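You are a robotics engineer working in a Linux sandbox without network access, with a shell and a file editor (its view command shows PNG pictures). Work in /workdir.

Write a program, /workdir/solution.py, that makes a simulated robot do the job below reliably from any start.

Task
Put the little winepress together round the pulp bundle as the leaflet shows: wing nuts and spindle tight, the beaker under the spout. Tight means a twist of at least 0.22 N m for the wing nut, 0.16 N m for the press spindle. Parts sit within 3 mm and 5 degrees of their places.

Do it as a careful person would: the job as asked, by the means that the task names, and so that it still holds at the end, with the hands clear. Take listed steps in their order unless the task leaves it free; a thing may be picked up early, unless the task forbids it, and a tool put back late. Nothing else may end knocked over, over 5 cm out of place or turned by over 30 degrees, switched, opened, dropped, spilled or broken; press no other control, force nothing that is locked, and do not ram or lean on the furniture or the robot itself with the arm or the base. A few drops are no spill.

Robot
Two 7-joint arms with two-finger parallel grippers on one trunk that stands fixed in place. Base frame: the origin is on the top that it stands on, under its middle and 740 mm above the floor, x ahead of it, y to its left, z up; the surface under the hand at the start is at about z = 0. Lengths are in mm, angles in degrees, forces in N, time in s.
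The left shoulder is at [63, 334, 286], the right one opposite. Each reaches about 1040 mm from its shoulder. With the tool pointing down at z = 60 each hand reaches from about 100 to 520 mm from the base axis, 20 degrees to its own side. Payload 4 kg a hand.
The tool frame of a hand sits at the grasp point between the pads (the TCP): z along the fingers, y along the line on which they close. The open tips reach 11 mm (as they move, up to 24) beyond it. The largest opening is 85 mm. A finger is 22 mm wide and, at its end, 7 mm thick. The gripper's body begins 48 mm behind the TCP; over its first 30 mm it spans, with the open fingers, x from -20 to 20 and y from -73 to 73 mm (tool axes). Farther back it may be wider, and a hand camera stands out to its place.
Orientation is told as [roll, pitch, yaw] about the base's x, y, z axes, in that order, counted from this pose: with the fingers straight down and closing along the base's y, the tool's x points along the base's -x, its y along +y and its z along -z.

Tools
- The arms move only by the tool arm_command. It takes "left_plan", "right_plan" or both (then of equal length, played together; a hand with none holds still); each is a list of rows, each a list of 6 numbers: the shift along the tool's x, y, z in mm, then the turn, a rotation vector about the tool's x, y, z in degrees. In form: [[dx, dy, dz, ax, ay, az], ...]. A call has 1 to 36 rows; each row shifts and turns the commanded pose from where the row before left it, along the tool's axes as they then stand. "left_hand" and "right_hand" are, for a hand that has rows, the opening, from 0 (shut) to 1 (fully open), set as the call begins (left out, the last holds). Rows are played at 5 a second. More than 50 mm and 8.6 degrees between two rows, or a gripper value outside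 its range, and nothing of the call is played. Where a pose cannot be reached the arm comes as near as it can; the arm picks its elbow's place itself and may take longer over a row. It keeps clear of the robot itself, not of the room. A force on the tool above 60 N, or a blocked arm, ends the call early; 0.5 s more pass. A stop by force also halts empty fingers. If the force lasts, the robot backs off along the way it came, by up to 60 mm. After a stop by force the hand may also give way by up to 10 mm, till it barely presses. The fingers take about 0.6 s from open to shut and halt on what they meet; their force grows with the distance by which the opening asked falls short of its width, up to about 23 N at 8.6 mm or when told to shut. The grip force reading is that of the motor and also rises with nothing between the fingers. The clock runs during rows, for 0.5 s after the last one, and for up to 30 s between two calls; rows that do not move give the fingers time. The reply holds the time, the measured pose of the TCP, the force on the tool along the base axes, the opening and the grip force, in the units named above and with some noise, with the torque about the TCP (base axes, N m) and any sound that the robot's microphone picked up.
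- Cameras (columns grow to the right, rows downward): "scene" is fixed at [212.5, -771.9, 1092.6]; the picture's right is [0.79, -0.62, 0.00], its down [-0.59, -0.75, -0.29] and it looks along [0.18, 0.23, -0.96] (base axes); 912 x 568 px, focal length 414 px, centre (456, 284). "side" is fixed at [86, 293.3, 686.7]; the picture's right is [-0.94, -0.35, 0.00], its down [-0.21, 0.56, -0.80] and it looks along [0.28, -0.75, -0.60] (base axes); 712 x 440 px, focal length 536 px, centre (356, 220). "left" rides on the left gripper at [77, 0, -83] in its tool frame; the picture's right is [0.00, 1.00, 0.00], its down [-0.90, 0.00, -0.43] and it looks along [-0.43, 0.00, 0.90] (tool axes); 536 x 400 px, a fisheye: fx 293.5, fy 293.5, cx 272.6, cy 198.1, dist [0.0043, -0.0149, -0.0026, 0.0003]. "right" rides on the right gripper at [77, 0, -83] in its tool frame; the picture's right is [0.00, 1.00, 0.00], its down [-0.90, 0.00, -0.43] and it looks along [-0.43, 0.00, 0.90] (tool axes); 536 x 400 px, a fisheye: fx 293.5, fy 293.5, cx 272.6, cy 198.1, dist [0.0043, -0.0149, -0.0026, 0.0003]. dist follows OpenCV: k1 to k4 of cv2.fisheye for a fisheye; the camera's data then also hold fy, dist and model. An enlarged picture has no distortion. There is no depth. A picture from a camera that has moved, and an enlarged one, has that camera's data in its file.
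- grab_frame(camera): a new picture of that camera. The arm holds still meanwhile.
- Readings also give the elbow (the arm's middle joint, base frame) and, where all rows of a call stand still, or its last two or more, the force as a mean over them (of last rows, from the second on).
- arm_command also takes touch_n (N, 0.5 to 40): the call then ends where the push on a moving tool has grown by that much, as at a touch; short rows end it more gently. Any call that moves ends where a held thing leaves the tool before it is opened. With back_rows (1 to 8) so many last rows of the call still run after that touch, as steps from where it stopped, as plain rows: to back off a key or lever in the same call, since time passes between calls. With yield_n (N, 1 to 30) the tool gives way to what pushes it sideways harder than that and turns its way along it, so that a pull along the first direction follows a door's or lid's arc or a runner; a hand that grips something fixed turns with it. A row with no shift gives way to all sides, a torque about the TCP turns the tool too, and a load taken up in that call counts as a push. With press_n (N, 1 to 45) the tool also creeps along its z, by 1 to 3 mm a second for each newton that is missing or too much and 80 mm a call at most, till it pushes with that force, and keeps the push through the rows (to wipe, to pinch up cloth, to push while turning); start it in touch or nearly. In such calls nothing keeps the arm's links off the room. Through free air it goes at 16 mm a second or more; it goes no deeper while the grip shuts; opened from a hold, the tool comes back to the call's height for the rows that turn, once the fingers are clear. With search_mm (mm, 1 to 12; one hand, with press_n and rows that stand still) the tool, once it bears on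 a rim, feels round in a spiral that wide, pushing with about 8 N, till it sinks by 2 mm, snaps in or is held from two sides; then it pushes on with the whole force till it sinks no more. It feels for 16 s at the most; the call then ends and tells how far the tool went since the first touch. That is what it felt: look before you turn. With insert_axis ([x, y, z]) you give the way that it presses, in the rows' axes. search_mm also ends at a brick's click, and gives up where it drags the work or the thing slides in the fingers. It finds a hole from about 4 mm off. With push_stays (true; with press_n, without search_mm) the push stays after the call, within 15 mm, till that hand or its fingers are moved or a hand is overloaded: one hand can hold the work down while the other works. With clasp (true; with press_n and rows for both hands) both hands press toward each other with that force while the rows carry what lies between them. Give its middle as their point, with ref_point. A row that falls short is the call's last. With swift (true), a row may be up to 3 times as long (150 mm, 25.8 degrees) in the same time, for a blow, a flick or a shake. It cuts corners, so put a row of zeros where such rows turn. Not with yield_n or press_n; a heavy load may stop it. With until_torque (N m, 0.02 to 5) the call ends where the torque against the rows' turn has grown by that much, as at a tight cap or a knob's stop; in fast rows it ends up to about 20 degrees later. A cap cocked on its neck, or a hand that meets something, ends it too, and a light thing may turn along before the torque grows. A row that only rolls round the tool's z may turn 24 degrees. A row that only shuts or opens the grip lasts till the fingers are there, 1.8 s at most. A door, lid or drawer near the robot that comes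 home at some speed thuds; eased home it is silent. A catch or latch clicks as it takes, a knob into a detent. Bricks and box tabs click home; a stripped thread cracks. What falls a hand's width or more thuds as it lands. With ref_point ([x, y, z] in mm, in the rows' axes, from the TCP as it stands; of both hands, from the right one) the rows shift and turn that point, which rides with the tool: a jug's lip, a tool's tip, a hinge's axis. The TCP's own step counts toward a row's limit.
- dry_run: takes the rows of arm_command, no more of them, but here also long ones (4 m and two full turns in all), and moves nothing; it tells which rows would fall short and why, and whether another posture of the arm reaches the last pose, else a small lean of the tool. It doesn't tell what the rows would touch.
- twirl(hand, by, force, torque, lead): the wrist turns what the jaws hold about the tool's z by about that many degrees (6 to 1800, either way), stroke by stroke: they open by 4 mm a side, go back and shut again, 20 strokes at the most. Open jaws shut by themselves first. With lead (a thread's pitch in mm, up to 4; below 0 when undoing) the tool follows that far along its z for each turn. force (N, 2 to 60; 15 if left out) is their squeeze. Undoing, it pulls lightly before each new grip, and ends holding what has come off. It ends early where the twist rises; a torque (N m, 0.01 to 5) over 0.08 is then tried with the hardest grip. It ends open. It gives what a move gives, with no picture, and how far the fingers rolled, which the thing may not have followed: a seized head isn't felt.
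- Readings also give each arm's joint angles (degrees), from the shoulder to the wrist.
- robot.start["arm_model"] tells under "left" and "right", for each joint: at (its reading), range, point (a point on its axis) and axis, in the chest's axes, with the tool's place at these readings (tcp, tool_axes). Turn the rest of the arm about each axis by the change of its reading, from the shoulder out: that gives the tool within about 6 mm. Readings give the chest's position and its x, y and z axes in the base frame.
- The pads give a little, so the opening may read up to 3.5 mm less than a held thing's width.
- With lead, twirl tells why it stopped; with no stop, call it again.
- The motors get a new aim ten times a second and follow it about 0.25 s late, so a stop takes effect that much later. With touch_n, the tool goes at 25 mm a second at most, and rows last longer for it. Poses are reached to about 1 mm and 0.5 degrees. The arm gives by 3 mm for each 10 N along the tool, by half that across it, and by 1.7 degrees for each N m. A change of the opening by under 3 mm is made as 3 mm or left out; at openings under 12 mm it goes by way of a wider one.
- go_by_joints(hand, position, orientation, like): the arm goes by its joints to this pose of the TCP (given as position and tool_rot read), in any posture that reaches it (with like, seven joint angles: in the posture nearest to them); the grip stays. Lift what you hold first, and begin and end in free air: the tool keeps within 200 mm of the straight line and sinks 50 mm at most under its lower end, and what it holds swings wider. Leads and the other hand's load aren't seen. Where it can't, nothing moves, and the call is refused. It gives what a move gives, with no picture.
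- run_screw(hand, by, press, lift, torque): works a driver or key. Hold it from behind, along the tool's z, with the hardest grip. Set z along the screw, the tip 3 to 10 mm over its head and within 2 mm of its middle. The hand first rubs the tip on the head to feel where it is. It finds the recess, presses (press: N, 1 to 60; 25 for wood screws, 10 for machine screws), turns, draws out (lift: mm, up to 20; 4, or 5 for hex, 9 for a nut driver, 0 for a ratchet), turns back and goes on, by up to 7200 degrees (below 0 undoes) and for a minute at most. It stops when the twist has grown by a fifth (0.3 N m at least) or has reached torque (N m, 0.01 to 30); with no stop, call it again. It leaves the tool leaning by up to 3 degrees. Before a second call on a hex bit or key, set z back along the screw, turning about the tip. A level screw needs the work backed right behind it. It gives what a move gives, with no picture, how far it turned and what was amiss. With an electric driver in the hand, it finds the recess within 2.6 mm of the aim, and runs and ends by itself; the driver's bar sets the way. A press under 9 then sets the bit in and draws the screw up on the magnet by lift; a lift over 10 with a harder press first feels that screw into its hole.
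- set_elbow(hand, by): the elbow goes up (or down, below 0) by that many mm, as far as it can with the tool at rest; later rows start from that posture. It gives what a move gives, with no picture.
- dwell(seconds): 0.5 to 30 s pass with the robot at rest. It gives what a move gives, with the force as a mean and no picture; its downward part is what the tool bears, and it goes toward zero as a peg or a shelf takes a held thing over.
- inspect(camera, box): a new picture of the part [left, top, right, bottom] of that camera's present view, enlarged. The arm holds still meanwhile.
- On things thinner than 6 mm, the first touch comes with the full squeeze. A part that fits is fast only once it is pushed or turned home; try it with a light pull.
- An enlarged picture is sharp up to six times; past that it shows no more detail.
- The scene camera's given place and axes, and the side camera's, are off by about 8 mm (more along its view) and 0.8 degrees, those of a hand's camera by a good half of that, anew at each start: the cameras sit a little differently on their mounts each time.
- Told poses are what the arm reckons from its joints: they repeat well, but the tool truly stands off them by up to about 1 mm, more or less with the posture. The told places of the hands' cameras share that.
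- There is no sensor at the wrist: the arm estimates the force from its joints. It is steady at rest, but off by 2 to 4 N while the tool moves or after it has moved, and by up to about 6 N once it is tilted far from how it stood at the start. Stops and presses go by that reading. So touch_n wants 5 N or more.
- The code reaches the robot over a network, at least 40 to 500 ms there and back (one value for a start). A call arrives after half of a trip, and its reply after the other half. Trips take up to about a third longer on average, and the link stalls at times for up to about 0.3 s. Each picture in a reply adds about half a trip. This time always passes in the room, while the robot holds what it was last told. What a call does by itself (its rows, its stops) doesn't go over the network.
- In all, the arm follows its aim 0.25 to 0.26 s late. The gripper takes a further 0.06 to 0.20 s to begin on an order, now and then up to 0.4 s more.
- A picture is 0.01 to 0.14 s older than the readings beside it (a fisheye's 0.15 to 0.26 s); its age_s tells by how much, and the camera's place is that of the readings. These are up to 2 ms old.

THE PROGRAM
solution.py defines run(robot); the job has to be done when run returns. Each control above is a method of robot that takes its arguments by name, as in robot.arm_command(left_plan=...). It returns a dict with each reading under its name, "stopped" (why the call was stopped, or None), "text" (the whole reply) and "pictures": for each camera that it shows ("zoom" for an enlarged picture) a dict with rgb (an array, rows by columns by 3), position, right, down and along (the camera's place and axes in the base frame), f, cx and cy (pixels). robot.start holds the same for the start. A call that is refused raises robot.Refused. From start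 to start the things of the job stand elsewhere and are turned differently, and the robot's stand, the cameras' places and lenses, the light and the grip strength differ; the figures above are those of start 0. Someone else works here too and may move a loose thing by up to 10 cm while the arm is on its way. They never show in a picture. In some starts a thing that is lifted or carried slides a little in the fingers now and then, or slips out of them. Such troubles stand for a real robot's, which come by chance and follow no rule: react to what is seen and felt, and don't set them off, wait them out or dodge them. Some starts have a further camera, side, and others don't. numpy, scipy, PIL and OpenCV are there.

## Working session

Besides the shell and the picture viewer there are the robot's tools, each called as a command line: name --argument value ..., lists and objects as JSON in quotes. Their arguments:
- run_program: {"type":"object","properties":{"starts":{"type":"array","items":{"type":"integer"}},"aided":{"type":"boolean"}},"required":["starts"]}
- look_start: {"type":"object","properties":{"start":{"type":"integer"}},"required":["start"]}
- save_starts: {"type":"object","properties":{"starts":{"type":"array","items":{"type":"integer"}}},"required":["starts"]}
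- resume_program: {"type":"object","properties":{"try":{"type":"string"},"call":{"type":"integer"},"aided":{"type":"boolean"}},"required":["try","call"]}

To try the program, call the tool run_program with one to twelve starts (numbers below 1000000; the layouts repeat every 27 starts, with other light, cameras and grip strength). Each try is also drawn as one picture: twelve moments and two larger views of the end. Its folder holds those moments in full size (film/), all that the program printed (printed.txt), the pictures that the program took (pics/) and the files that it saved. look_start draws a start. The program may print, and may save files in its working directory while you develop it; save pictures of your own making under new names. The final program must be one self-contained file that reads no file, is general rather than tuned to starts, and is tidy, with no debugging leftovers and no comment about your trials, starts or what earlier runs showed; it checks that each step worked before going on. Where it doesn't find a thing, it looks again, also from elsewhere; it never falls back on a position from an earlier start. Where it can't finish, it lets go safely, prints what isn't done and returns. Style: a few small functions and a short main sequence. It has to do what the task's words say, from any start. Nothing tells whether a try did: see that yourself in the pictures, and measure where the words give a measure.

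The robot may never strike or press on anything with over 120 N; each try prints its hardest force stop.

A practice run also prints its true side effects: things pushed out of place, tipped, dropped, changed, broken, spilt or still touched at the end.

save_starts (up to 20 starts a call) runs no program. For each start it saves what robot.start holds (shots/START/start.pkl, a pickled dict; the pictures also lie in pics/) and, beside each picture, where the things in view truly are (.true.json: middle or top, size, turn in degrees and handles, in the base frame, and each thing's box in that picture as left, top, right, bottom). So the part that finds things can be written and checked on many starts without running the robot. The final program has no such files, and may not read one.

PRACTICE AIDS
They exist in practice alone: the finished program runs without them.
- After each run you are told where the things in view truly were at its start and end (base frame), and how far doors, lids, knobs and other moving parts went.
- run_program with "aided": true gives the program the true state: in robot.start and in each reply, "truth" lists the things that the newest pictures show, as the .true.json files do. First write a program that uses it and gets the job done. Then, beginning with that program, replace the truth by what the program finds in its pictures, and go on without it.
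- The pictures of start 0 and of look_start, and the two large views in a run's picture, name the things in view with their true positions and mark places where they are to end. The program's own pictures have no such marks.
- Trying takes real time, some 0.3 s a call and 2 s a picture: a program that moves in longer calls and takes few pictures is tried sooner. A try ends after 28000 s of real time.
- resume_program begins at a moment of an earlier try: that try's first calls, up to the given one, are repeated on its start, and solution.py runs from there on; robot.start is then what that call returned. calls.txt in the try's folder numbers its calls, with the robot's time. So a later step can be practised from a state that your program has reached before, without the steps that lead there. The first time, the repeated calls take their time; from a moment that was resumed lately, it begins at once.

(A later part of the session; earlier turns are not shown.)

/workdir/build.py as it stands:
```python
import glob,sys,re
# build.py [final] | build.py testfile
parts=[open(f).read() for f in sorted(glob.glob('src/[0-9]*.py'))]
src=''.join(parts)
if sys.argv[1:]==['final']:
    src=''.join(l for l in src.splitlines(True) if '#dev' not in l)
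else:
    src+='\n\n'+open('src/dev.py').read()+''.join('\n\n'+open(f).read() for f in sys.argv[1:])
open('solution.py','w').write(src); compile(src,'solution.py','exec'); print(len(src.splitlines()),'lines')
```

```bash
cd /workdir && python3 build.py final && wc -l solution.py && sed -n 1,420p solution.py
```

```text
1623 lines
1623 solution.py
"""Put the little winepress together with the right arm, guided by its hand camera.

Parts are found by matching their edges to pictures. Poses are 4 x 4 matrices; lengths are
in mm and angles in degrees. A part's origin is the middle of its underside.
"""
from collections import namedtuple
from contextlib import suppress
from functools import lru_cache, partial
from itertools import product
from operator import itemgetter

import cv2
import numpy as np
from scipy.optimize import least_squares
from scipy.spatial import ConvexHull
from scipy.spatial.transform import Rotation

norm = np.linalg.norm
inv = np.linalg.inv


class Failed(Exception):
    """A step did not work; the message says what went wrong."""


class Lost(Failed):
    """A part cannot be found or reached, so that trying again at once is of no use."""


# ---------------------------------------------------------------- geometry

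def pose(x=0, y=0, z=0, yaw=0, pitch=0, roll=0):
    T = np.eye(4)
    T[:3, :3] = Rotation.from_euler('xyz', [roll, pitch, yaw], degrees=True).as_matrix()
    T[:3, 3] = x, y, z
    return T


def step(rows):
    """The poses that rows of a shift and a rotation vector stand for."""
    rows = np.asarray(rows, float)
    T = np.zeros(rows.shape[:-1] + (4, 4))
    turns = Rotation.from_rotvec(np.radians(rows[..., 3:]).reshape(-1, 3)).as_matrix()
    T[..., :3, :3] = turns.reshape(rows.shape[:-1] + (3, 3))
    T[..., :3, 3], T[..., 3, 3] = rows[..., :3], 1
    return T


def gap(A, B):
    """The shift and the rotation vector that lead from A to B, in the axes of A."""
    D = inv(A) @ B
    turn = Rotation.from_matrix(D[..., :3, :3]).as_rotvec()
    return np.concatenate([D[..., :3, 3], np.degrees(turn)], -1)


def placed(T, points):
    return points @ np.swapaxes(T[..., :3, :3], -1, -2) + T[..., None, :3, 3]


def raised(T, by):
    return pose(z=by) @ T


def spun(X, by):
    return np.array([X @ pose(yaw=yaw) for yaw in range(0, 360, by)])


def bearing(v):
    return np.degrees(np.arctan2(v[..., 1], v[..., 0]))


def tilt(T):
    return np.degrees(np.arccos(np.clip(T[..., 2, 2], -1, 1)))


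DOWN = pose(pitch=180)


# ---------------------------------------------------------------- shapes

def circle(r, z, x=0, y=0, start=0, end=360, corners=48):
    a = np.radians(np.linspace(start, end, corners + 1))
    return np.column_stack([x + r * np.cos(a), y + r * np.sin(a), np.full_like(a, z)])


def rod(r, z0, z1, x=0, y=0):
    return np.vstack([circle(r, z, x, y, corners=int(np.clip(r, 16, 32)))[1:] for z in (z0, z1)])


def box(xs, ys, zs):
    return np.array(list(product(xs, ys, zs)), float)


def wall(r0, r1, z0, z1):
    """A ring, as convex pieces."""
    return [np.vstack([circle(r, z, 0, 0, a, a + 30, 2) for r in (r0, r1) for z in (z0, z1)])
            for a in range(0, 360, 30)]


def dots(line, spacing, least=1):
    """Points spread along a line, each followed by the line's direction there."""
    line = np.asarray(line, float)
    pieces = np.diff(line, axis=0)
    lengths = norm(pieces, axis=1)
    ends = np.cumsum(lengths)
    count = max(least, round(ends[-1] / spacing))
    along = (np.arange(count) + 0.5) / count * ends[-1]
    i = np.searchsorted(ends, along)
    ways = pieces[i] / lengths[i, None]
    return np.hstack([line[i + 1] - ways * (ends[i] - along)[:, None], ways])


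def creases(solid, *density):
    """Dots on the edges of a convex solid, each followed by the two planes that meet there."""
    hull = ConvexHull(solid)
    planes = hull.equations
    return np.array([[*dot, *planes[i], *planes[j]]
                     for i, near in enumerate(hull.neighbors) for k, j in enumerate(near)
                     if j > i and planes[i, :3] @ planes[j, :3] < 0.9999
                     for dot in dots(solid[np.delete(hull.simplices[i], k)], *density)])


class Shape:
    """Convex solids whose outlines show, further lines that show, and solids that only add bulk."""

    def __init__(self, outlined, lines=(), bulk=(), spacing=3, least=1):
        self.solids = [*outlined, *bulk]
        self.creases = np.vstack([np.zeros((0, 14))] + [creases(solid, spacing, least) for solid in outlined])
        self.marks = np.vstack([np.zeros((0, 6))] + [dots(line, spacing, least) for line in lines])
        skin = np.vstack(self.solids + [creases(solid, 12)[:, :3] for solid in self.solids])
        self.skin = skin[np.unique(np.round(skin / 5), axis=0, return_index=True)[1]]
        faces = [np.unique(ConvexHull(solid).equations.round(3), axis=0) for solid in self.solids]
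        self.faces = np.array([np.resize(f, (max(map(len, faces)), 4)) for f in faces])

    def outline(self, eye):
        """The points at which an eye may see an edge, and the edges' directions."""
        facing = self.creases[:, 6:].reshape(-1, 2, 4) @ [*eye, 1] > 0
        edges = np.vstack([self.marks, self.creases[facing[:, 0] != facing[:, 1], :6]])
        return edges[:, :3], edges[:, 3:]

    def hides(self, points, eye, grown):
        """Which points are behind this shape as seen from eye, if it is grown by so much."""
        normals, offsets = self.faces[..., :3], self.faces[..., 3] - grown
        a, b = np.tensordot(points, normals, (1, 2)) + offsets, normals @ eye + offsets
        t = a / (a - b + 1e-9)
        enter, leave = np.where(a > 0, t, 0).max(2), np.where(b > 0, t, 1).min(2)
        return ((enter < leave) & ~((a > 0) & (b > 0)).any(2) & (b > 0).any(1)).any(1)


class Group:
    """Shapes that move as one, each with its pose in their common frame."""

    def __init__(self, members):
        self.members = members

    def outline(self, eye):
        pieces = [(X, *shape.outline(placed(inv(X), eye[None])[0])) for shape, X in self.members]
        return (np.vstack([placed(X, points) for X, points, _ in pieces]),
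                np.vstack([ways @ X[:3, :3].T for X, _, ways in pieces]))

    def hides(self, points, eye, grown):
        return np.any([shape.hides(placed(inv(X), points), placed(inv(X), eye[None])[0], grown)
                       for shape, X in self.members], axis=0)


def finger_reach(width):
    """How far the fingertips stand out beyond the TCP."""
    return 24.3 - 57 * (1 - np.cos(np.arcsin(width / 114 - 0.099)))


@lru_cache(None)
def gripper(width):
    tip, y = finger_reach(width), width / 2
    solids = [box((-20, 20), (-45, 45), (-106, -50)), box((-56, 0), (-19, 19), (-127, -83)),
              box((0, 78), (-45, 45), (-180, -140)), rod(44, -310, -104),
              np.vstack([box((89, 101), (-15, 15), (-90, -122)), box((30, 80), (-15, 15), (-104, -122))])]
    for s in (-1, 1):
        solids += [np.vstack([box((-11, 11), (s * y, s * (y + 7)), (tip,)),
                              box((-11, 11), (s * y, s * (y + 14)), (tip - 14, tip - 38))]),
                   np.vstack([box((-17, 17), (s * y, s * (y + 26)), (tip - 40,)),
                              box((-19, 19), (s * 5, s * (64 + width / 9)), (-60, -90))])]
    return Shape([], bulk=solids)


def finger_faces(width):
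    """The sides of the fingers that face the hand camera."""
    corners = box((11,), width / 2 + np.array([1.1, 6.1]), finger_reach(width) - np.array([3.8, 37.5]))[[0, 1, 3, 2, 0]]
    return Shape([], [corners, corners * (1, -1, 1)], [box((-20, 20), (-45, 45), (-106, -50))], 1)


def press_shape():
    posts = [rod(*sizes, x) for x in (-125, 125) for sizes in ((8, 50, 172), (4, 172, 202))]
    leg = np.vstack([box((116.8, 133.2), (14,), (27, 50)), box((117.5, 132.5), (70.5,), (0, 10)),
                     box((117.5, 132.5), (56.5,), (0,))])
    stand = [leg * side for side in box((1, -1), (1, -1), (1,))] + [box((-137.2, 137.2), (-15, 15), (32, 50.5))]
    bulk = [rod(91.8, 50, 70), rod(72, 70, 76), box((-34, 34), (-147, -70), (0, 4)),
            box((-30, 30), (-88, -70), (4, 50)), box((-11, 11), (-108, -88), (53, 66))]
    lines = [circle(r, 70, start=-80, end=260) for r in (87.7, 91.8)]
    lines += [circle(r, 4, 0, -116, 150, 390) for r in (24.5, 27.8)]
    lines += [[(-34, -105, 4), (-34, -147, 4), (34, -147, 4), (34, -105, 4)]]
    for slot, (y, z, half) in product(SLOTS, ((-4.7, 18.3, 16), (4.6, 18.3, 16), (11.1, 20.6, 23))):
        lines.append(placed(slot, box((-half, half), (y,), (z,))))
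    return Shape(posts + stand, lines, bulk, 6)


def stave_shape():
    def octagon(x, y, corner, z):
        half = np.array([(x - corner, -y, z), (x, corner - y, z), (x, y - corner, z), (x - corner, y, z)])
        return half, half * (-1, 1, 1)

    top = octagon(15.4, 3.1, 1.9, 94)
    solid = np.vstack(octagon(15.4, 3.1, 1.9, 0) + octagon(17.1, 4.5, 2.2, 2.1) + octagon(17.1, 4.5, 2.2, 91.9) + top)
    return Shape([solid], top * 4, spacing=2.5, least=4)  # only the ends show a swing in its plane


def beam_shape():
    holes = [circle(r, 18, x) for r, x in ((7.6, 0), (14.5, 0), (4.5, -125), (4.5, 125))]
    corners = box((-141, 141), (-16.8, 16.8), (0, 18))
    return Shape([corners], [corners[[1, 3, 7, 5, 1]]] + holes * 5)  # only the holes show a shift along it


def nut_shape():
    corners = (9, 3), (18.8, 5.5), (22.8, 14.5), (20.8, 22.5), (14.2, 22.7), (9, 13)
    wings = [np.array([(s * x, y, z) for x, z in corners for y in (-2.3, 2.3)]) for s in (-1, 1)]
    return Shape([rod(9.55, 0, 13), *wings], [circle(4.3, 0), circle(4.3, 13), circle(9.55, 13)], spacing=1.5)


def spindle_shape():
    bar = np.vstack([box((-x, x), (-y, y), (60.5 - z, 60.5 + z))
                     for x, y, z in ((27.6, 3.6, 4.6), (24.2, 6.6, 4.8), (23.5, 3.8, 8), (26.5, 5.6, 6.9))])
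    pilot = np.vstack([rod(2.7, 0, 1), rod(5.2, 3.7, 21)])
    shape = Shape([bar, pilot, rod(6.7, 21, 49.5), rod(10.9, 49.5, 67.5)], spacing=1.5)
    tip = shape.creases[shape.creases[:, 2] < 4]
    shape.creases = np.vstack([shape.creases] + [tip] * 4)  # only the tip shows a swing about the handle
    return shape


def leaflet_shape():
    def across(*profile):
        return np.array([(x, y, z) for x, z in profile for y in (-210, 210)])

    slices = [across((x, 0), (x, 1.725 * x), (x + 25, 1.725 * (x + 25)), (x + 25, 0)) for x in range(0, 125, 25)]
    sheet = across((0, 0), (149, 257))[[3, 1, 0, 2]]
    return Shape([], [sheet], slices + [across((125, 0), (125, 216), (149, 257), (240, 0))], 10)


SLOTS = [pose(yaw=40 * k - 160) @ pose(0, 59.5, 58) for k in range(9)]
STUDS = [pose(x, 0, 197.5) for x in (-125, 125)]
UNDER_SPOUT = pose(0, -116, 4)
PRESS, STAVE, BEAM, NUT, SPINDLE = press_shape(), stave_shape(), beam_shape(), nut_shape(), spindle_shape()
BUNDLE = Shape([np.vstack([rod(49.5, 9.5, 25), rod(47.5, 4, 31.5), rod(40, 0, 1)])], [circle(10.2, 55)] * 3,
               [rod(10.2, 32, 55)])
HOOP = Shape([], [circle(56.2, 19), circle(70.5, 19), circle(70.5, 0)],
             wall(56.2, 70.5, 16, 19) + wall(68, 70.5, 0, 16), 4)
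FOLLOWER = Shape([rod(52, 0, 13), rod(20, 13, 42)], [circle(52, 13), circle(13, 45)])
BEAKER = Shape([np.vstack([rod(21, 0, 1), rod(23.2, 2, 3), rod(24.8, 37, 38)])], [circle(24.8, 38), circle(22, 38)],
               spacing=2)
BLOCK = Shape([box((-27.7, 27.7), (-27.7, 27.7), (0, 30))], [circle(7.8, 30)])
RACK = Shape([box((-79, 79), (-65, 65), (0, 20))], spacing=5)
LEAFLET = leaflet_shape()
TRUNK = Shape([], bulk=[rod(50, 0, 150), rod(25, 0, 900), rod(55, 0, 330, 60, -330), rod(55, 0, 330, 60, 330)])


# ---------------------------------------------------------------- pictures

def camera_pose(picture):
    T = np.eye(4)
    T[:3] = np.column_stack([picture[key] for key in ('right', 'down', 'along', 'position')])
    return T


def to_pixels(lens, points):
    """Where points given in the camera's axes show in its picture."""
    xy, depth = points[..., :2], points[..., 2:]
    if lens.get('model') == 'fisheye':
        r = np.hypot(xy[..., :1], xy[..., 1:]) + 1e-9
        angle = np.minimum(np.arctan2(r, depth), 1.3)
        xy = xy / r * angle * np.polyval([*lens['dist'][::-1], 1], angle ** 2)
    else:
        xy = xy / np.maximum(depth, 1)
    return xy * (lens['f'], lens.get('fy', lens['f'])) + (lens['cx'], lens['cy'])


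def sample(image, pixels):
    flat = pixels.reshape(-1, pixels.shape[-2], 2).astype(np.float32)
    values = cv2.remap(image, flat, None, cv2.INTER_LINEAR, borderMode=cv2.BORDER_REPLICATE)
    return values.reshape(pixels.shape[:-1] + image.shape[2:])


def blurred(image, sigma):
    return cv2.GaussianBlur(image, (0, 0), sigma)


def edge_field(image):
    """For each pixel the doubled direction across its edge: a vector of length 1 on a clear one."""
    gx, gy = (cv2.Sobel(blurred(image, 0.7), -1, *d) for d in ((1, 0), (0, 1)))
    energy = (gx ** 2 + gy ** 2).sum(2)
    scale = cv2.dilate(energy, np.ones((3, 3))) + 0.02 + 4 * np.median(energy)
    return np.dstack([(gx ** 2 - gy ** 2).sum(2), (2 * gx * gy).sum(2)]) / scale[..., None]


def doubled(normals):
    x, y = normals.T
    return np.column_stack([x * x - y * y, 2 * x * y])


class View:
    """A picture of the hand camera."""

    mount = np.eye(4)  # the camera on the tool, as told
    error = np.eye(4)  # how it truly stands off that

    def __init__(self, picture, width, load=()):
        self.lens, self.told = picture, camera_pose(picture)
        self.tool = self.told @ inv(View.mount)
        self.riders = [(gripper(round(width)), self.tool, 1)] + [(shape, self.tool @ X, 3) for shape, X in load]
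        self.image = np.log(picture['rgb'].astype(np.float32) + 25)
        self.field = edge_field(self.image)

    @property
    def camera(self):
        return self.told @ View.error

    def pixels(self, X, points):
        return to_pixels(self.lens, placed(inv(self.camera) @ X, points))

    def shows(self, points, things=()):
        """Which points are in the picture, and hidden neither by the gripper nor by things."""
        uv, eye = self.pixels(np.eye(4), points), self.camera[:3, 3]
        free = ((uv > 4) & (uv < np.array(self.image.shape[1::-1]) - 5)).all(1)
        for shape, X, grown in self.riders + [(*thing, -0.4) for thing in things]:
            free[free] = ~shape.hides(placed(inv(X), points[free]), placed(inv(X), eye[None])[0], grown)
        return free

    def edges(self, shape, X, others):
        """The edge points of a shape at X that show, and the normals of the edges in the picture."""
        points, ways = shape.outline((inv(X) @ self.camera)[:3, 3])
        shown = self.shows(placed(X, points), [(shape, X), *others])
        points, ways = points[shown], ways[shown]
        along = self.pixels(X, points + 0.1 * ways) - self.pixels(X, points)
        return points, along[:, ::-1] * (1, -1) / (norm(along, axis=1, keepdims=True) + 1e-9)

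    def offsets(self, uv, normals, reach):
        """How far along their normals the nearest edges lie from uv, and how much each is worth."""
        t = np.arange(-reach - 1.5, reach + 1.6, 0.5)
        at = uv[:, None] + t[:, None] * normals[:, None]
        profile = sum(sample(self.image, at + s * normals[:, None, ::-1] * (1, -1)) for s in (-1.5, 0, 1.5)) / 3
        slope = norm(profile[:, 4:] - profile[:, :-4], axis=2)
        left, mid, right, t = slope[:, :-2], slope[:, 1:-1], slope[:, 2:], t[3:-3]
        peaks = np.where((mid >= left) & (mid > right), mid, 0)
        best = np.arange(len(uv)), (np.sqrt(peaks) * np.exp(-(t / reach) ** 2)).argmax(1)
        offset = t[best[1]] + 0.25 * ((left - right) / np.minimum(left - 2 * mid + right, -1e-6))[best].clip(-1, 1)
        return offset, peaks[best] ** 2 / (peaks[best] ** 2 + 0.004) / (1 + (3 * offset / reach) ** 2)


def agreement(views, edges, poses, blur=0.7):
    """How well edge points, carried to each of the poses, lie on like edges of the pictures."""
    total = sum((sample(blurred(view.field, blur), view.pixels(poses, points)) * doubled(normals)).sum((-1, -2))
                for view, (points, normals) in zip(views, edges) if len(points))
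    return total / max(30, sum(len(points) for points, _ in edges)) + np.zeros(poses.shape[:-2])


def match(shape, X, views, others):
    return float(agreement(views, [view.edges(shape, X, others) for view in views], X))


def clearest(views, points, others):
    """The three views that show the points best."""
    return sorted(views, key=lambda view: norm(view.camera[:3, 3] - points.mean(0)) / 500
                  - view.shows(points, others).mean())[:3]


def refine(shape, views, others, place, d, spread):
    """Gauss-Newton steps that draw the edges of a shape at place(d) onto those in the pictures."""
    for reach in (4, 3, 2, 2):
        matrix, vector = np.diag(spread ** -2.0), -d / spread ** 2
        poses = place(d + np.vstack([np.zeros(6), 0.05 * np.eye(6)]))
        for view in views:
            points, normals = view.edges(shape, poses[0], others)
            if len(points):
                uv = view.pixels(poses, points)
                offset, weight = view.offsets(uv[0], normals, reach)
                slopes = ((uv[1:] - uv[0]) * normals).sum(2) / 0.05
                matrix += slopes * weight @ slopes.T
                vector += slopes * weight @ offset
        d = d + np.linalg.solve(matrix, vector)
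    return d


def fit(shape, X, views, spread, others=(), pivot=None):
    """The pose near X where a shape matches the pictures best, and how well it does (0 to 1).

    spread tells how far off X may be, along and about the axes of pivot (or its own).
    """
    pivot, spread = X if pivot is None else pivot, np.maximum(spread, 0.01)
    random = np.random.default_rng(0)

    def place(d):
        return pivot @ step(d) @ inv(pivot) @ X

    best = np.zeros((1, 6))
    for share in (1, 0.45, 0.2, 0.1):
        edges = [view.edges(shape, place(best[0]), others) for view in views]
        every = sum(len(points) for points, _ in edges) // 200 + 1
        edges = [(points[::every], normals[::every]) for points, normals in edges]
        view, points = max(zip(views, (points for points, _ in edges)), key=lambda pair: len(pair[1]))
        if len(points) < 4:
            return X, 0
        noise = random.normal(size=(1200, 6)) * spread * share
        scatter = view.pixels(place(best[0] + noise[:50]), points).std(0).mean()
        tries = np.vstack([best, np.resize(best, noise.shape) + noise])
        scores = agreement(views, edges, place(tries), np.clip(scatter / 5, 0.8, 5))
        best = tries[np.argsort(-scores * (1 - 0.008 * ((tries / spread) ** 2).sum(1)))[:30]]
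    X = place(refine(shape, views, others, place, best[0], spread))
    return X, match(shape, X, views, others)


def narrowest(fits, good):
    """Of ever wider fits the first that is good; a wider one counts only if it matches clearly better."""
    best = next(fits)
```

```bash
cd /workdir && sed -n 420,860p solution.py
```

```text
    best = next(fits)
    while best[1] < good and (wider := next(fits, None)):
        best = wider if wider[1] > 1.2 * best[1] else best
    return best


def calibrate(views, press, close_up, fingers):
    """Find how the camera truly sits, from views of the press and one of the fingers; returns the press's pose."""
    def sighting(shape, X, view, spread):
        X, quality = fit(shape, X, [view], spread)
        points = view.edges(shape, X, ())[0]
        return [(view, points, view.pixels(X, points))] * (quality > 0.4)

    def misfit(d):
        View.error = step(d[:6])
        errors = [view.pixels(view.tool if view is close_up else press @ step(d[6:]), points) - uv
                  for view, points, uv in seen]
        return np.concatenate([error.ravel() / 8 for error in errors] + [d / leeway])

    leeway = 5, 5, 5, 0.6, 0.6, 0.6, 10, 10, 0.3, 0.1, 0.1, 5  # of the camera, then of the press
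    press = pose(*press[:2, 3], 0, bearing(press[:3, 0]))
    seen = sum((sighting(PRESS, press, view, (6, 6, 5, 0.7, 0.7, 2)) for view in views), [])
    if len(seen) < 3:
        raise Failed('the pictures do not show the base clearly')
    d = least_squares(misfit, np.zeros(12), loss='soft_l1').x
    close_up.riders = []
    seen += sighting(fingers, close_up.tool, close_up, (0.7, 1, 0.7, 0, 0, 0))
    d = least_squares(misfit, d, loss='soft_l1').x
    View.error = step(d[:6])
    return press @ step(d[6:])


# ---------------------------------------------------------------- the parts, and finding them

class Kind:
    """A kind of part.

    In a close view its edges match at least as well as match. tint is its hue, saturation and
    brightness against the table, each with its scatter (side_tint if it lies), and spots are points that
    show it. It looks the same after a turn by period (0: by any). rests are the ways in which it can lie,
    and falls further ones after a mishap, give or take slack in mm and degrees; lying it may roll by so much.
    Each pinch is a frame between the pads with its y along their closing, the width there, how far
    the fingertips go below it, and how far they may lean. The weak pinches only serve to set it
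    down in another way. Its tilt in the fingers shows only from askance degrees off its axis.
    """

    def __init__(self, name, shape, match, tint, spots, period=0, pinches=(), weak=(), rests=(np.eye(4),),
                 falls=(), slack=0.4, roll=0, side_tint=None, askance=0):
        self.name, self.shape, self.match, self.spots = name, shape, match, np.array(spots)
        self.tints = {False: np.array(tint), True: np.array(side_tint or tint)}
        self.period, self.pinches, self.weak, self.askance = period, list(pinches), list(weak), askance
        self.middle, self.slack, self.roll = (shape.skin.min(0) + shape.skin.max(0)) / 2, slack, roll
        self.radius = norm(shape.skin - self.middle, axis=1).max()
        self.rests, self.falls = ([pose(*-self.centre(X)[:2]) @ X for X in ways] for ways in (rests, falls))

    def centre(self, X):
        return placed(X, self.middle[None])[0]

    def likeness(self, colours, lies):
        """How much colours (logarithms, against the table) look like this kind: 0 to 1."""
        (red, green, blue), (usual, scatter) = np.moveaxis(colours, -1, 0), self.tints[lies].T
        offsets = np.stack([np.degrees(np.arctan2(blue - green, red - green)), np.hypot(red - green, blue - green),
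                            (red + green + blue) / 3], -1) - usual
        offsets[..., 0] = (offsets[..., 0] + 180) % 360 - 180
        return np.exp(-0.5 * ((offsets / scatter) ** 2).sum(-1)).astype(np.float32)

    def stances(self, fallen, spacing):
        """The poses in which such a part can rest with its middle over the origin; its ends lie so far apart."""
        for rest in self.rests + self.falls * fallen:
            period = self.period if tilt(rest) < 45 else 360
            for yaw in np.linspace(0, period, int(np.radians(period) * self.radius / spacing) + 1, endpoint=False):
                yield pose(yaw=yaw) @ rest

    def fit(self, X, views, others, reach, slack=None, turn=None):
        """The pose of such a part that lies within about reach of X, and how well it matches."""
        slack, lies = slack or self.slack, tilt(X) > 45
        turn = turn or (np.degrees(reach / self.radius) if self.period or lies else 0)
        spread = reach, reach, slack, slack, slack + self.roll * lies, turn
        return fit(self.shape, X, views, spread, others, pose(*self.centre(X), bearing(X[:3, 0])))


def all_round(frame, *pinch, by=15, over=180):
    return [(pose(yaw=yaw) @ frame, *pinch) for yaw in range(0, over, by)]


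ANY = (0, 1000)
OAK = (-51, 9), (0.44, 0.16), ANY
KINDS = {kind.name: kind for kind in (
    Kind('base', PRESS, 0.2, ((-12, 10), (0.5, 0.2), ANY),
         np.vstack([circle(89, 70, corners=6), box((-125, 125), (-45, 45), (28,)), box((-12, 12), (-130, -116), (4,))]),
         360),
    Kind('leaflet', LEAFLET, 0.2, ((-47, 20), (0.14, 0.1), (0.05, 0.4)), box((10,), range(-200, 201, 25), (17,)), 360),
    Kind('rack', RACK, 0.2, OAK, box((-70, -26, 26, 70), (-60, -24, 24, 60), (20,)), 180),
    Kind('block', BLOCK, 0.2, OAK, box((-20, 20), (-20, 20), (30,)), 90),
    Kind('beam', BEAM, 0.38, ((-9, 10), (0.78, 0.25), ANY), box((-135, -90, -40, 40, 90, 135), (-10, 10), (18,)), 180,
         [(pose(z=10), 34, 7, 30)]),
    Kind('hoop', HOOP, 0.35, (ANY, (0.07, 0.15), (0.15, 0.5)), circle(63, 19, corners=12), 0,
         all_round(pose(0, 63, 14), 15, 4, 20, over=360)),
    Kind('follower', FOLLOWER, 0.33, ((-37, 10), (0.41, 0.15), (-0.67, 0.35)), circle(40, 13, corners=12), 0,
         all_round(pose(z=34), 40, 8, 40)),
    Kind('bundle', BUNDLE, 0.18, ((-5, 18), (0.27, 0.12), ANY), circle(32, 32, corners=12), 0,
         all_round(pose(z=47), 20.5, 8, 40), rests=[pose(z=4)], slack=2),
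    Kind('stave', STAVE, 0.3, OAK, box((-12, 0, 12), (0,), (10, 47, 84)), 180,
         [(pose(z=79), 9, 12, 45), (pose(z=84, yaw=90), 34, 3.5, 50)],
         [pinch for z in (47, 10) for pinch in ((pose(z=z), 9, 10, 45), (pose(z=z, yaw=90), 34, 3.5, 50))],
         rests=[pose(z=4.5, roll=90)], falls=[pose(z=17, pitch=90), pose()], slack=1, askance=18),
    Kind('beaker', BEAKER, 0.26, ((60, 55), (0.08, 0.1), (-0.42, 0.25)), circle(22, 34, corners=12), 0,
         all_round(pose(z=30), 48, 6, 45) + all_round(pose(0, 22.7, 32), 5, 6, 45, over=360),
         falls=[pose(z=23.1, roll=87.4)], side_tint=((112, 25), (0.3, 0.12), ANY)),
    Kind('spindle', SPINDLE, 0.23, (ANY, (0.11, 0.12), (-0.95, 0.25)), box((-22, -11, 0, 11, 22), (0,), (60,)), 180,
         [(pose(z=60.5, yaw=90), 56, 8, 50)],
         [(pose(z=37, yaw=90), 13, 7, 45), (pose(z=58), 21.5, 7, 45)]
         + [(pose(x, 0, 60.5, roll=90), 16, 7, 15) for x in (-21, 21)],
         rests=[pose(z=11, roll=90)], falls=[pose(z=68.5, roll=180), pose(z=3, pitch=64.5)],
         slack=1.5, roll=3, askance=30),
    Kind('nut', NUT, 0.25, ((-67, 10), (0.65, 0.25), ANY), [(-17, 0, 14), (0, 0, 6), (17, 0, 14)], 180,
         [(pose(z=6.5), 18.8, 4, 10)], [(pose(z=15.5, yaw=90), 46, 9.3, 45), (pose(z=8, roll=90), 16, 6, 15)],
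         rests=[pose(z=9.5, roll=90), pose()], slack=1, roll=12),
)}
POCKETS = [pose(x, y, 5) for x in (-52, 0, 52) for y in (-48, 0, 48)]
IN_BLOCK = [pose(z=5, yaw=yaw) for yaw in range(0, 180, 15)]
HOLDERS = {'stave': ('rack', POCKETS), 'spindle': ('block', IN_BLOCK)}
SEATS = {'bundle': [pose(z=78.5)], 'stave': SLOTS, 'hoop': [pose(z=136)], 'follower': [pose(z=114)],
         'beam': [pose(z=172)], 'nut': STUDS, 'spindle': [pose(z=169)], 'beaker': [UNDER_SPOUT]}


class Part:
    def __init__(self, kind, X):
        self.kind, self.X = kind, X
        self.seat, self.done, self.searches = None, False, 0
        self.homes, self.tried = [], []  # where on the table it was taken from; the grips that were tried on it

    @property
    def centre(self):
        return self.kind.centre(self.X)

    @property
    def skin(self):
        return placed(self.X, self.kind.shape.skin)


class Chart:
    """The table as seen from straight above, put together from several views.

    news gives for each height a map of where a part may be looked for at all.
    """

    cell = 3
    grid = np.stack(np.meshgrid(np.arange(-90, 750, cell), np.arange(-1030, 362, cell), [0.0]), -1)[:, :, 0]

    def __init__(self, views, things, news=lambda z: 1):
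        self.views, self.things, self.news = views, things, news
        self.layer, self.tinted = lru_cache(None)(self.draw_layer), lru_cache(None)(self.draw_tint)
        self.table, self.free = np.zeros(3), Room(things).height(self.grid) < 10
        ahead = self.draw_layer(0)[160:-40, 30:-60, 2:]
        ahead = ahead[ahead.min(2) > 3]  # what no view shows is black
        self.table = np.median(ahead[np.ptp(ahead - np.median(ahead, 0), axis=1) < 0.18], 0)
        self.bare = np.uint8(blurred((np.ptp(self.layer(0)[..., 2:], axis=2) < 0.18).astype(np.float32), 4) > 0.8)
        patches = cv2.findContours(self.bare, cv2.RETR_EXTERNAL, cv2.CHAIN_APPROX_SIMPLE)[0]
        self.top = cv2.fillConvexPoly(0 * self.bare, cv2.convexHull(max(patches, key=cv2.contourArea)), 1)

    def open_spots(self):
        """Places in easy reach with bare table all round."""
        spots = np.vstack([circle(r, 0, *SHOULDER[:2], -80, 48, 8) for r in (400, 330, 470, 540)])
        clearance = cv2.distanceTransform(self.bare, cv2.DIST_L2, 3) * self.cell
        return spots[sample(clearance, (spots[:, :2] - self.grid[0, 0, :2]) / self.cell) > 55]

    def draw_layer(self, z):
        """The edge field and the colours in the plane at height z."""
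        total, weight = 0, 0
        coarse = self.grid[2::4, 2::4] + (0, 0, z)
        for view in self.views:
            image = sample(blurred(view.image, 0.6), view.pixels(pose(z=z), self.grid)) - self.table.astype(np.float32)
            seen = view.shows(coarse.reshape(-1, 3), self.things).reshape(coarse.shape[:2])
            seen = seen * (400 / norm(coarse - view.camera[:3, 3], axis=2)) ** 4
            seen = cv2.resize(cv2.erode(seen, np.ones((2, 2))), image.shape[1::-1])[..., None]
            total, weight = total + np.dstack([edge_field(image), image]) * seen, weight + seen
        return (total / (weight + 1e-3)).astype(np.float32)

    def draw_tint(self, z, kind, lies):
        return kind.likeness(self.layer(z)[..., 2:], lies) * self.news(z) * (self.free | (not lies))

    def changes(self, z, earlier, X, reach, end):
        """Where, up to y = end, the plane at height z differs from an earlier chart, is hidden or in reach of X."""
        colours, away = self.layer(z)[..., 2:], norm(self.grid[..., :2] - X[:2, 3], axis=2)
        change = norm(blurred(colours - earlier.layer(z)[..., 2:], 1), axis=2) / 0.12 - 1
        return (change.clip(0) + ~colours.any(2) + (away < reach)).clip(0, 1) * (self.grid[..., 1] < end)

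    def likeness(self, kind, X):
        """How well the colours at a pose suit a kind of part."""
        return np.mean([sample(self.tinted(6 * round(p[2] / 6), kind, tilt(X) > 45),
                               (p[None, :2] - self.grid[0, 0, :2]) / self.cell) for p in placed(X, kind.spots)])

    def matches(self, kind, fallen):
        """The free places at which the chart looks most like a part of that kind."""
        def at(maps, point, *more):
            x, y = np.round(point[:2] / self.cell).astype(int)
            return np.roll(maps(6 * round(point[2] / 6), *more), (-y, -x), (0, 1))

        edges = lru_cache(None)(lambda z: blurred(self.layer(z)[..., :2], 0.7))
        stances, scores = list(kind.stances(fallen, 6)), []
        for X in stances:
            points, ways = kind.shape.outline(placed(inv(X), np.array([[0, 0, 600]]))[0])
            points, ways = placed(X, points), ways @ X[:3, :3].T
            use = np.flatnonzero((abs(ways[:, 2]) < 0.5) & (points[:, 2] < 105))
            use = use[::len(use) // 40 + 1]
            outline = sum(at(edges, p) @ d for p, d in zip(points[use], -doubled(ways[use, :2]).astype(np.float32)))
            tint = sum(at(self.tinted, p, kind, tilt(X) > 45) for p in placed(X, kind.spots))
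            scores.append(outline / len(use) * tint / len(kind.spots))
        best, which, found = np.max(scores, 0) * self.top * self.free, np.argmax(scores, 0), []
        for _ in range(8 if fallen else 4):
            cell = np.unravel_index(best.argmax(), best.shape)
            found.append(pose(*self.grid[cell]) @ stances[which[cell]])
            cv2.circle(best, (int(cell[1]), int(cell[0])), 60 if kind.radius > 200 else 6, 0, -1)
        return found


# ---------------------------------------------------------------- the arm

SHOULDER = np.array([60, -330, 286])
UPPER_ARM, FOREARM, HAND = 421, 314, 310
MAP_CORNER, MAP_CELL, MAP_SIZE = np.array([-200, -1200]), 2, (900, 600)


def joints(T):
    """The joint angles (7 x ...) at which the arm reaches tool poses T with its elbow up."""
    def turn(a, b, axis):
        return np.arctan2((np.cross(a, b) * axis).sum(-1), (a * b).sum(-1))

    way = T[..., :3, 2]
    wrist = T[..., :3, 3] - HAND * way - SHOULDER
    span = norm(wrist, axis=-1)
    swing = np.arctan2(wrist[..., 1], wrist[..., 0])
    elbow = np.arccos(np.clip((span ** 2 - UPPER_ARM ** 2 - FOREARM ** 2) / (2 * UPPER_ARM * FOREARM), -1, 1))
    lift = np.arccos(wrist[..., 2] / span) - np.arctan2(FOREARM * np.sin(elbow), UPPER_ARM + FOREARM * np.cos(elbow))
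    out = np.sin(lift + elbow)
    forearm = np.stack([out * np.cos(swing), out * np.sin(swing), np.cos(lift + elbow)], -1)
    across = np.stack([-np.sin(swing), np.cos(swing), 0 * swing], -1)
    hinge = np.cross(forearm, way)
    bend = np.arctan2(norm(hinge, axis=-1), (forearm * way).sum(-1))
    return np.degrees([swing, lift, 0 * swing, elbow, turn(across, hinge, -forearm), bend,
                       turn(hinge, -T[..., :3, 1], -way)])


def strain(T):
    """How awkward tool poses are for the arm: infinite out of reach, 0 in easy reach."""
    swing, _, _, elbow, twist, bend, spin = joints(T)
    slack = np.array([(143.5 - elbow) / 10, (elbow - 10) / 25, (113 - bend) / 15, (bend - 12) / 15,
                      (150 - abs(twist)) / 50, (165 - abs(spin)) / 50, (150 - abs(swing)) / 30])
    return np.where(slack.min(0) > 0, (np.clip(1 - slack, 0, 1) ** 2).sum(0), np.inf)


def line(A, B, mm=45, degrees=8):
    """Poses after A on the straight way to B."""
    d = gap(A, B)
    count = int(max(norm(d[:3]) / mm, norm(d[3:]) / degrees)) + 1
    return A @ step(np.outer(np.arange(1, count + 1) / count, d))


def through(corners, mm):
    return np.concatenate([line(A, B, mm) for A, B in zip(corners, corners[1:])])


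def way_out(T, aside, first, rise):
    """The corners of a way from T: up by first, to the side by the shift aside, and on up to rise."""
    return [T, raised(T, first), aside @ raised(T, first), aside @ raised(T, rise)]


def to_polar(T):
    """A tool pose as radius and bearing from the shoulder, height, lean about x and y, and yaw."""
    offset, axis = T[:3, 3] - SHOULDER, np.cross([0, 0, -1], T[:3, 2])
    lean = axis / (norm(axis) + 1e-9) * (180 - tilt(T))
    yaw = bearing((inv(step([0, 0, 0, *lean])) @ T @ DOWN)[:3, 0])
    return np.array([norm(offset[:2]), bearing(offset), T[2, 3], lean[0], lean[1], yaw])


def from_polar(p):
    r, swing, z, lean_x, lean_y, yaw = np.transpose(p)
    x, y, o = SHOULDER[0] + r * np.cos(np.radians(swing)), SHOULDER[1] + r * np.sin(np.radians(swing)), 0 * r
    return step(np.stack([x, y, z, lean_x, lean_y, o], -1)) @ step(np.stack([o, o, o, o, o, yaw], -1)) @ DOWN


def overhead(p, height, lean):
    """Polar pose p lifted to height, with that share of its lean, and drawn into easy reach."""
    p = np.array([p[0], p[1], max(p[2], height), p[3] * lean, p[4] * lean, p[5]])
    radii = p[0] + np.array(sorted(range(-250, 251, 10), key=abs))
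    elbows = joints(from_polar([[r, *p[1:]] for r in radii]))[3]
    p[0] = radii[np.argmax((elbows > 22) & (elbows < 141) & (radii > 130))]
    return p


def routes(A, B):
    """Ways from A to B: up, round the shoulder and down again."""
    a, b = to_polar(A), to_polar(B)
    for height, lean, wrap in product((0, 160, 230, 290, 350, 400), (1, 0), (0, 360, -360)):
        end = b + [0, 0, 0, 0, 0, wrap]
        if abs(end[5] - a[5]) > 400:
            continue
        corners, path = [a, overhead(a, height, lean), overhead(end, height, lean), end], [A[None]]
        for p, q in zip(corners, corners[1:]):
            fine = from_polar(np.linspace(p, q, 9))
            d = gap(fine[:-1], fine[1:])
            count = int(np.ceil(8 * max(norm(d[:, :3], axis=1).max() / 45, norm(d[:, 3:], axis=1).max() / 8.2) - 0.01))
            path += [from_polar(np.linspace(p, q, count + 1))] * (count > 0)
        yield np.concatenate(path)


class Room:
    """How high things stand on the table, as a map with a close margin and one with a wide one."""

    def __init__(self, things):
        self.easiest = {}  # the seats that were worked out in this room
        heights = np.zeros(MAP_SIZE, np.float32)
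        solids = [placed(X, solid) for shape, X in things for solid in shape.solids]
        for solid in sorted(solids, key=lambda s: s[:, 2].max()):
            cells = np.round((solid[:, :2] - MAP_CORNER) / MAP_CELL).astype(np.int32)
            cv2.fillConvexPoly(heights, cv2.convexHull(cells), float(solid[:, 2].max()))
        self.close, self.wide = (cv2.dilate(heights, cv2.getStructuringElement(cv2.MORPH_ELLIPSE, (n, n))) + above
                                 for n, above in ((3, 1), (17, 14)))

    def height(self, points, wide=False):
        cells = np.round((points[..., :2] - MAP_CORNER) / MAP_CELL).astype(int)
        cells = np.clip(cells, 0, np.array(MAP_SIZE[::-1]) - 1)
        return (self.wide if wide else self.close)[cells[..., 1], cells[..., 0]]

    def hits(self, T, points, wide=False):
        """Whether the points, carried to each of the poses T, would touch anything."""
        at = placed(T, points)
        return (at[..., 2] < self.height(at, wide)).any(-1)

    def cost(self, path, points):
        """The length of a path, with more for close passes; infinite if it is barred."""
        if np.isinf(strain(path[2:])).any() or (abs(np.diff(joints(path[2:])[[4, 6]])) > 60).any():
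            return np.inf
        fine = (path[:-1, None] @ step(gap(path[:-1], path[1:])[:, None] * [[0], [1 / 3], [2 / 3]])).reshape(-1, 4, 4)
        clear_of_ends = np.minimum(*(norm(gap(end, fine), axis=1) for end in path[[0, -1]]))
        if self.hits(fine[clear_of_ends > 12], points).any():
            return np.inf
        return len(path) + 3 * self.hits(fine[clear_of_ends > 40], points, wide=True).sum()


class Hand:
    """The right hand: where it is, where it was sent, and its moves."""

    def __init__(self, robot):
        self.robot = robot
        self.read(robot.start)
        self.aim = self.at

    def read(self, reply):
        roll, pitch, yaw = reply['right_tool_rot']
        self.at = pose(*reply['right_position'], yaw, pitch, roll) @ DOWN
        self.width, self.twist = reply['right_grip_width'], reply['right_torque'][2]
        self.elbow = reply['right_elbow'][2]
        return reply['stopped']

    def rows(self, path):
        """The rows that lead through the poses of path, rounded as the arm takes them, and where they end."""
        rows, T = [], self.aim
        for goal in path:
            row = gap(T, goal)
            rows.append(row[:3].round(1).tolist() + row[3:].round(2).tolist())
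            T = T @ step(rows[-1])
        return rows, T

    def play(self, path, width=None, **options):
        """Run through the poses of path. Returns why the move was stopped, or None."""
        if width is not None:
            options['right_hand'] = width / 85
        for first in range(0, len(path), 36):
            start, part = self.aim, path[first:first + 36]
            rows, end = self.rows(part)
            stopped = self.read(self.robot.arm_command(right_plan=rows, **options))
            self.aim = end
            if stopped and 'measured one' not in stopped:
                fine = np.concatenate([line(A, B, 0.2, 0.2) for A, B in zip([start, *part], part)])
                self.aim = fine[norm(gap(self.at, fine), axis=1).argmin()]
            if 'measured one' in (stopped or '') or norm(gap(self.aim, self.at)) > 9:
                self.aim = self.at
            if stopped:
                return stopped
        return None

    def move(self, goal, mm=45, wait=0, **options):
        """Go straight to goal, by mm in each row, and stay for wait rows."""
        return self.play([*line(self.aim, goal, mm), *[goal] * wait], **options)

    def roll(self, angle, pace, sink=0, wait=0, **options):
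        """After wait rows, turn clockwise about the tool's axis by pace in each row, and sink along it."""
        shares = [0] * wait + [*np.linspace(0, 1, int(abs(angle) / pace) + 2)[1:]]
        return self.play([self.aim @ pose(z=sink * share, yaw=angle * share) for share in shares], **options)

    def toward(self, goal):
        """The aim that brings the hand to a goal near by, given how it now stands off its aim."""
        return self.aim @ inv(self.at) @ goal

    def grip(self, width):
        self.play([self.aim], width)
        return self.width

    def press(self, path, **options):
        """Run through the poses of path while bearing down lightly."""
        stopped = self.play(path, press_n=8, insert_axis=(-self.aim[2, :3]).tolist(), **options)
        self.aim = self.at
        return stopped

    def feel(self):
        """Bear down on a rim and feel round for the hole. Returns whether the hand was felt to sink."""
        stopped = self.press([self.aim], search_mm=6)
        return 'sank' in (stopped or '')

    def lift_elbow(self):
        """Bring the elbow back up if it has sunk to one side."""
        sunk = SHOULDER[2] + UPPER_ARM * np.cos(np.radians(joints(self.at)[1])) - self.elbow
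        if sunk > 60:
            with suppress(self.robot.Refused):
                self.read(self.robot.set_elbow(hand='right', by=round(sunk)))

    def can_follow(self, path):
        every = len(path) // 36 + 1
        reply = self.robot.dry_run(right_plan=self.rows(path[::-1][::every][::-1])[0])
        return 'fall short' not in reply['text']

    def go_by_joints(self, goal):
        """Go to goal, in free air, and end with the elbow up."""
        turn = Rotation.from_matrix((goal @ DOWN)[:3, :3]).as_euler('xyz', degrees=True)
        try:
            stopped = self.read(self.robot.go_by_joints(
                hand='right', position=goal[:3, 3].tolist(), orientation=turn.tolist(), like=joints(goal).tolist()))
        except self.robot.Refused as error:
            raise Failed(error)
        self.aim = self.at if stopped else goal


# ---------------------------------------------------------------- looking and travelling

def lookouts(again):
    """High poses from which the hand camera sees the whole table; other ones for a second look."""
    stand = pose(400, 0, 350, 270, 15) if again else pose(380, 0, 400, 90, 15)
    return [pose(*SHOULDER[:2], yaw=swing) @ stand @ DOWN for swing in range(-88 if again else -75, 76, 27)]
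```

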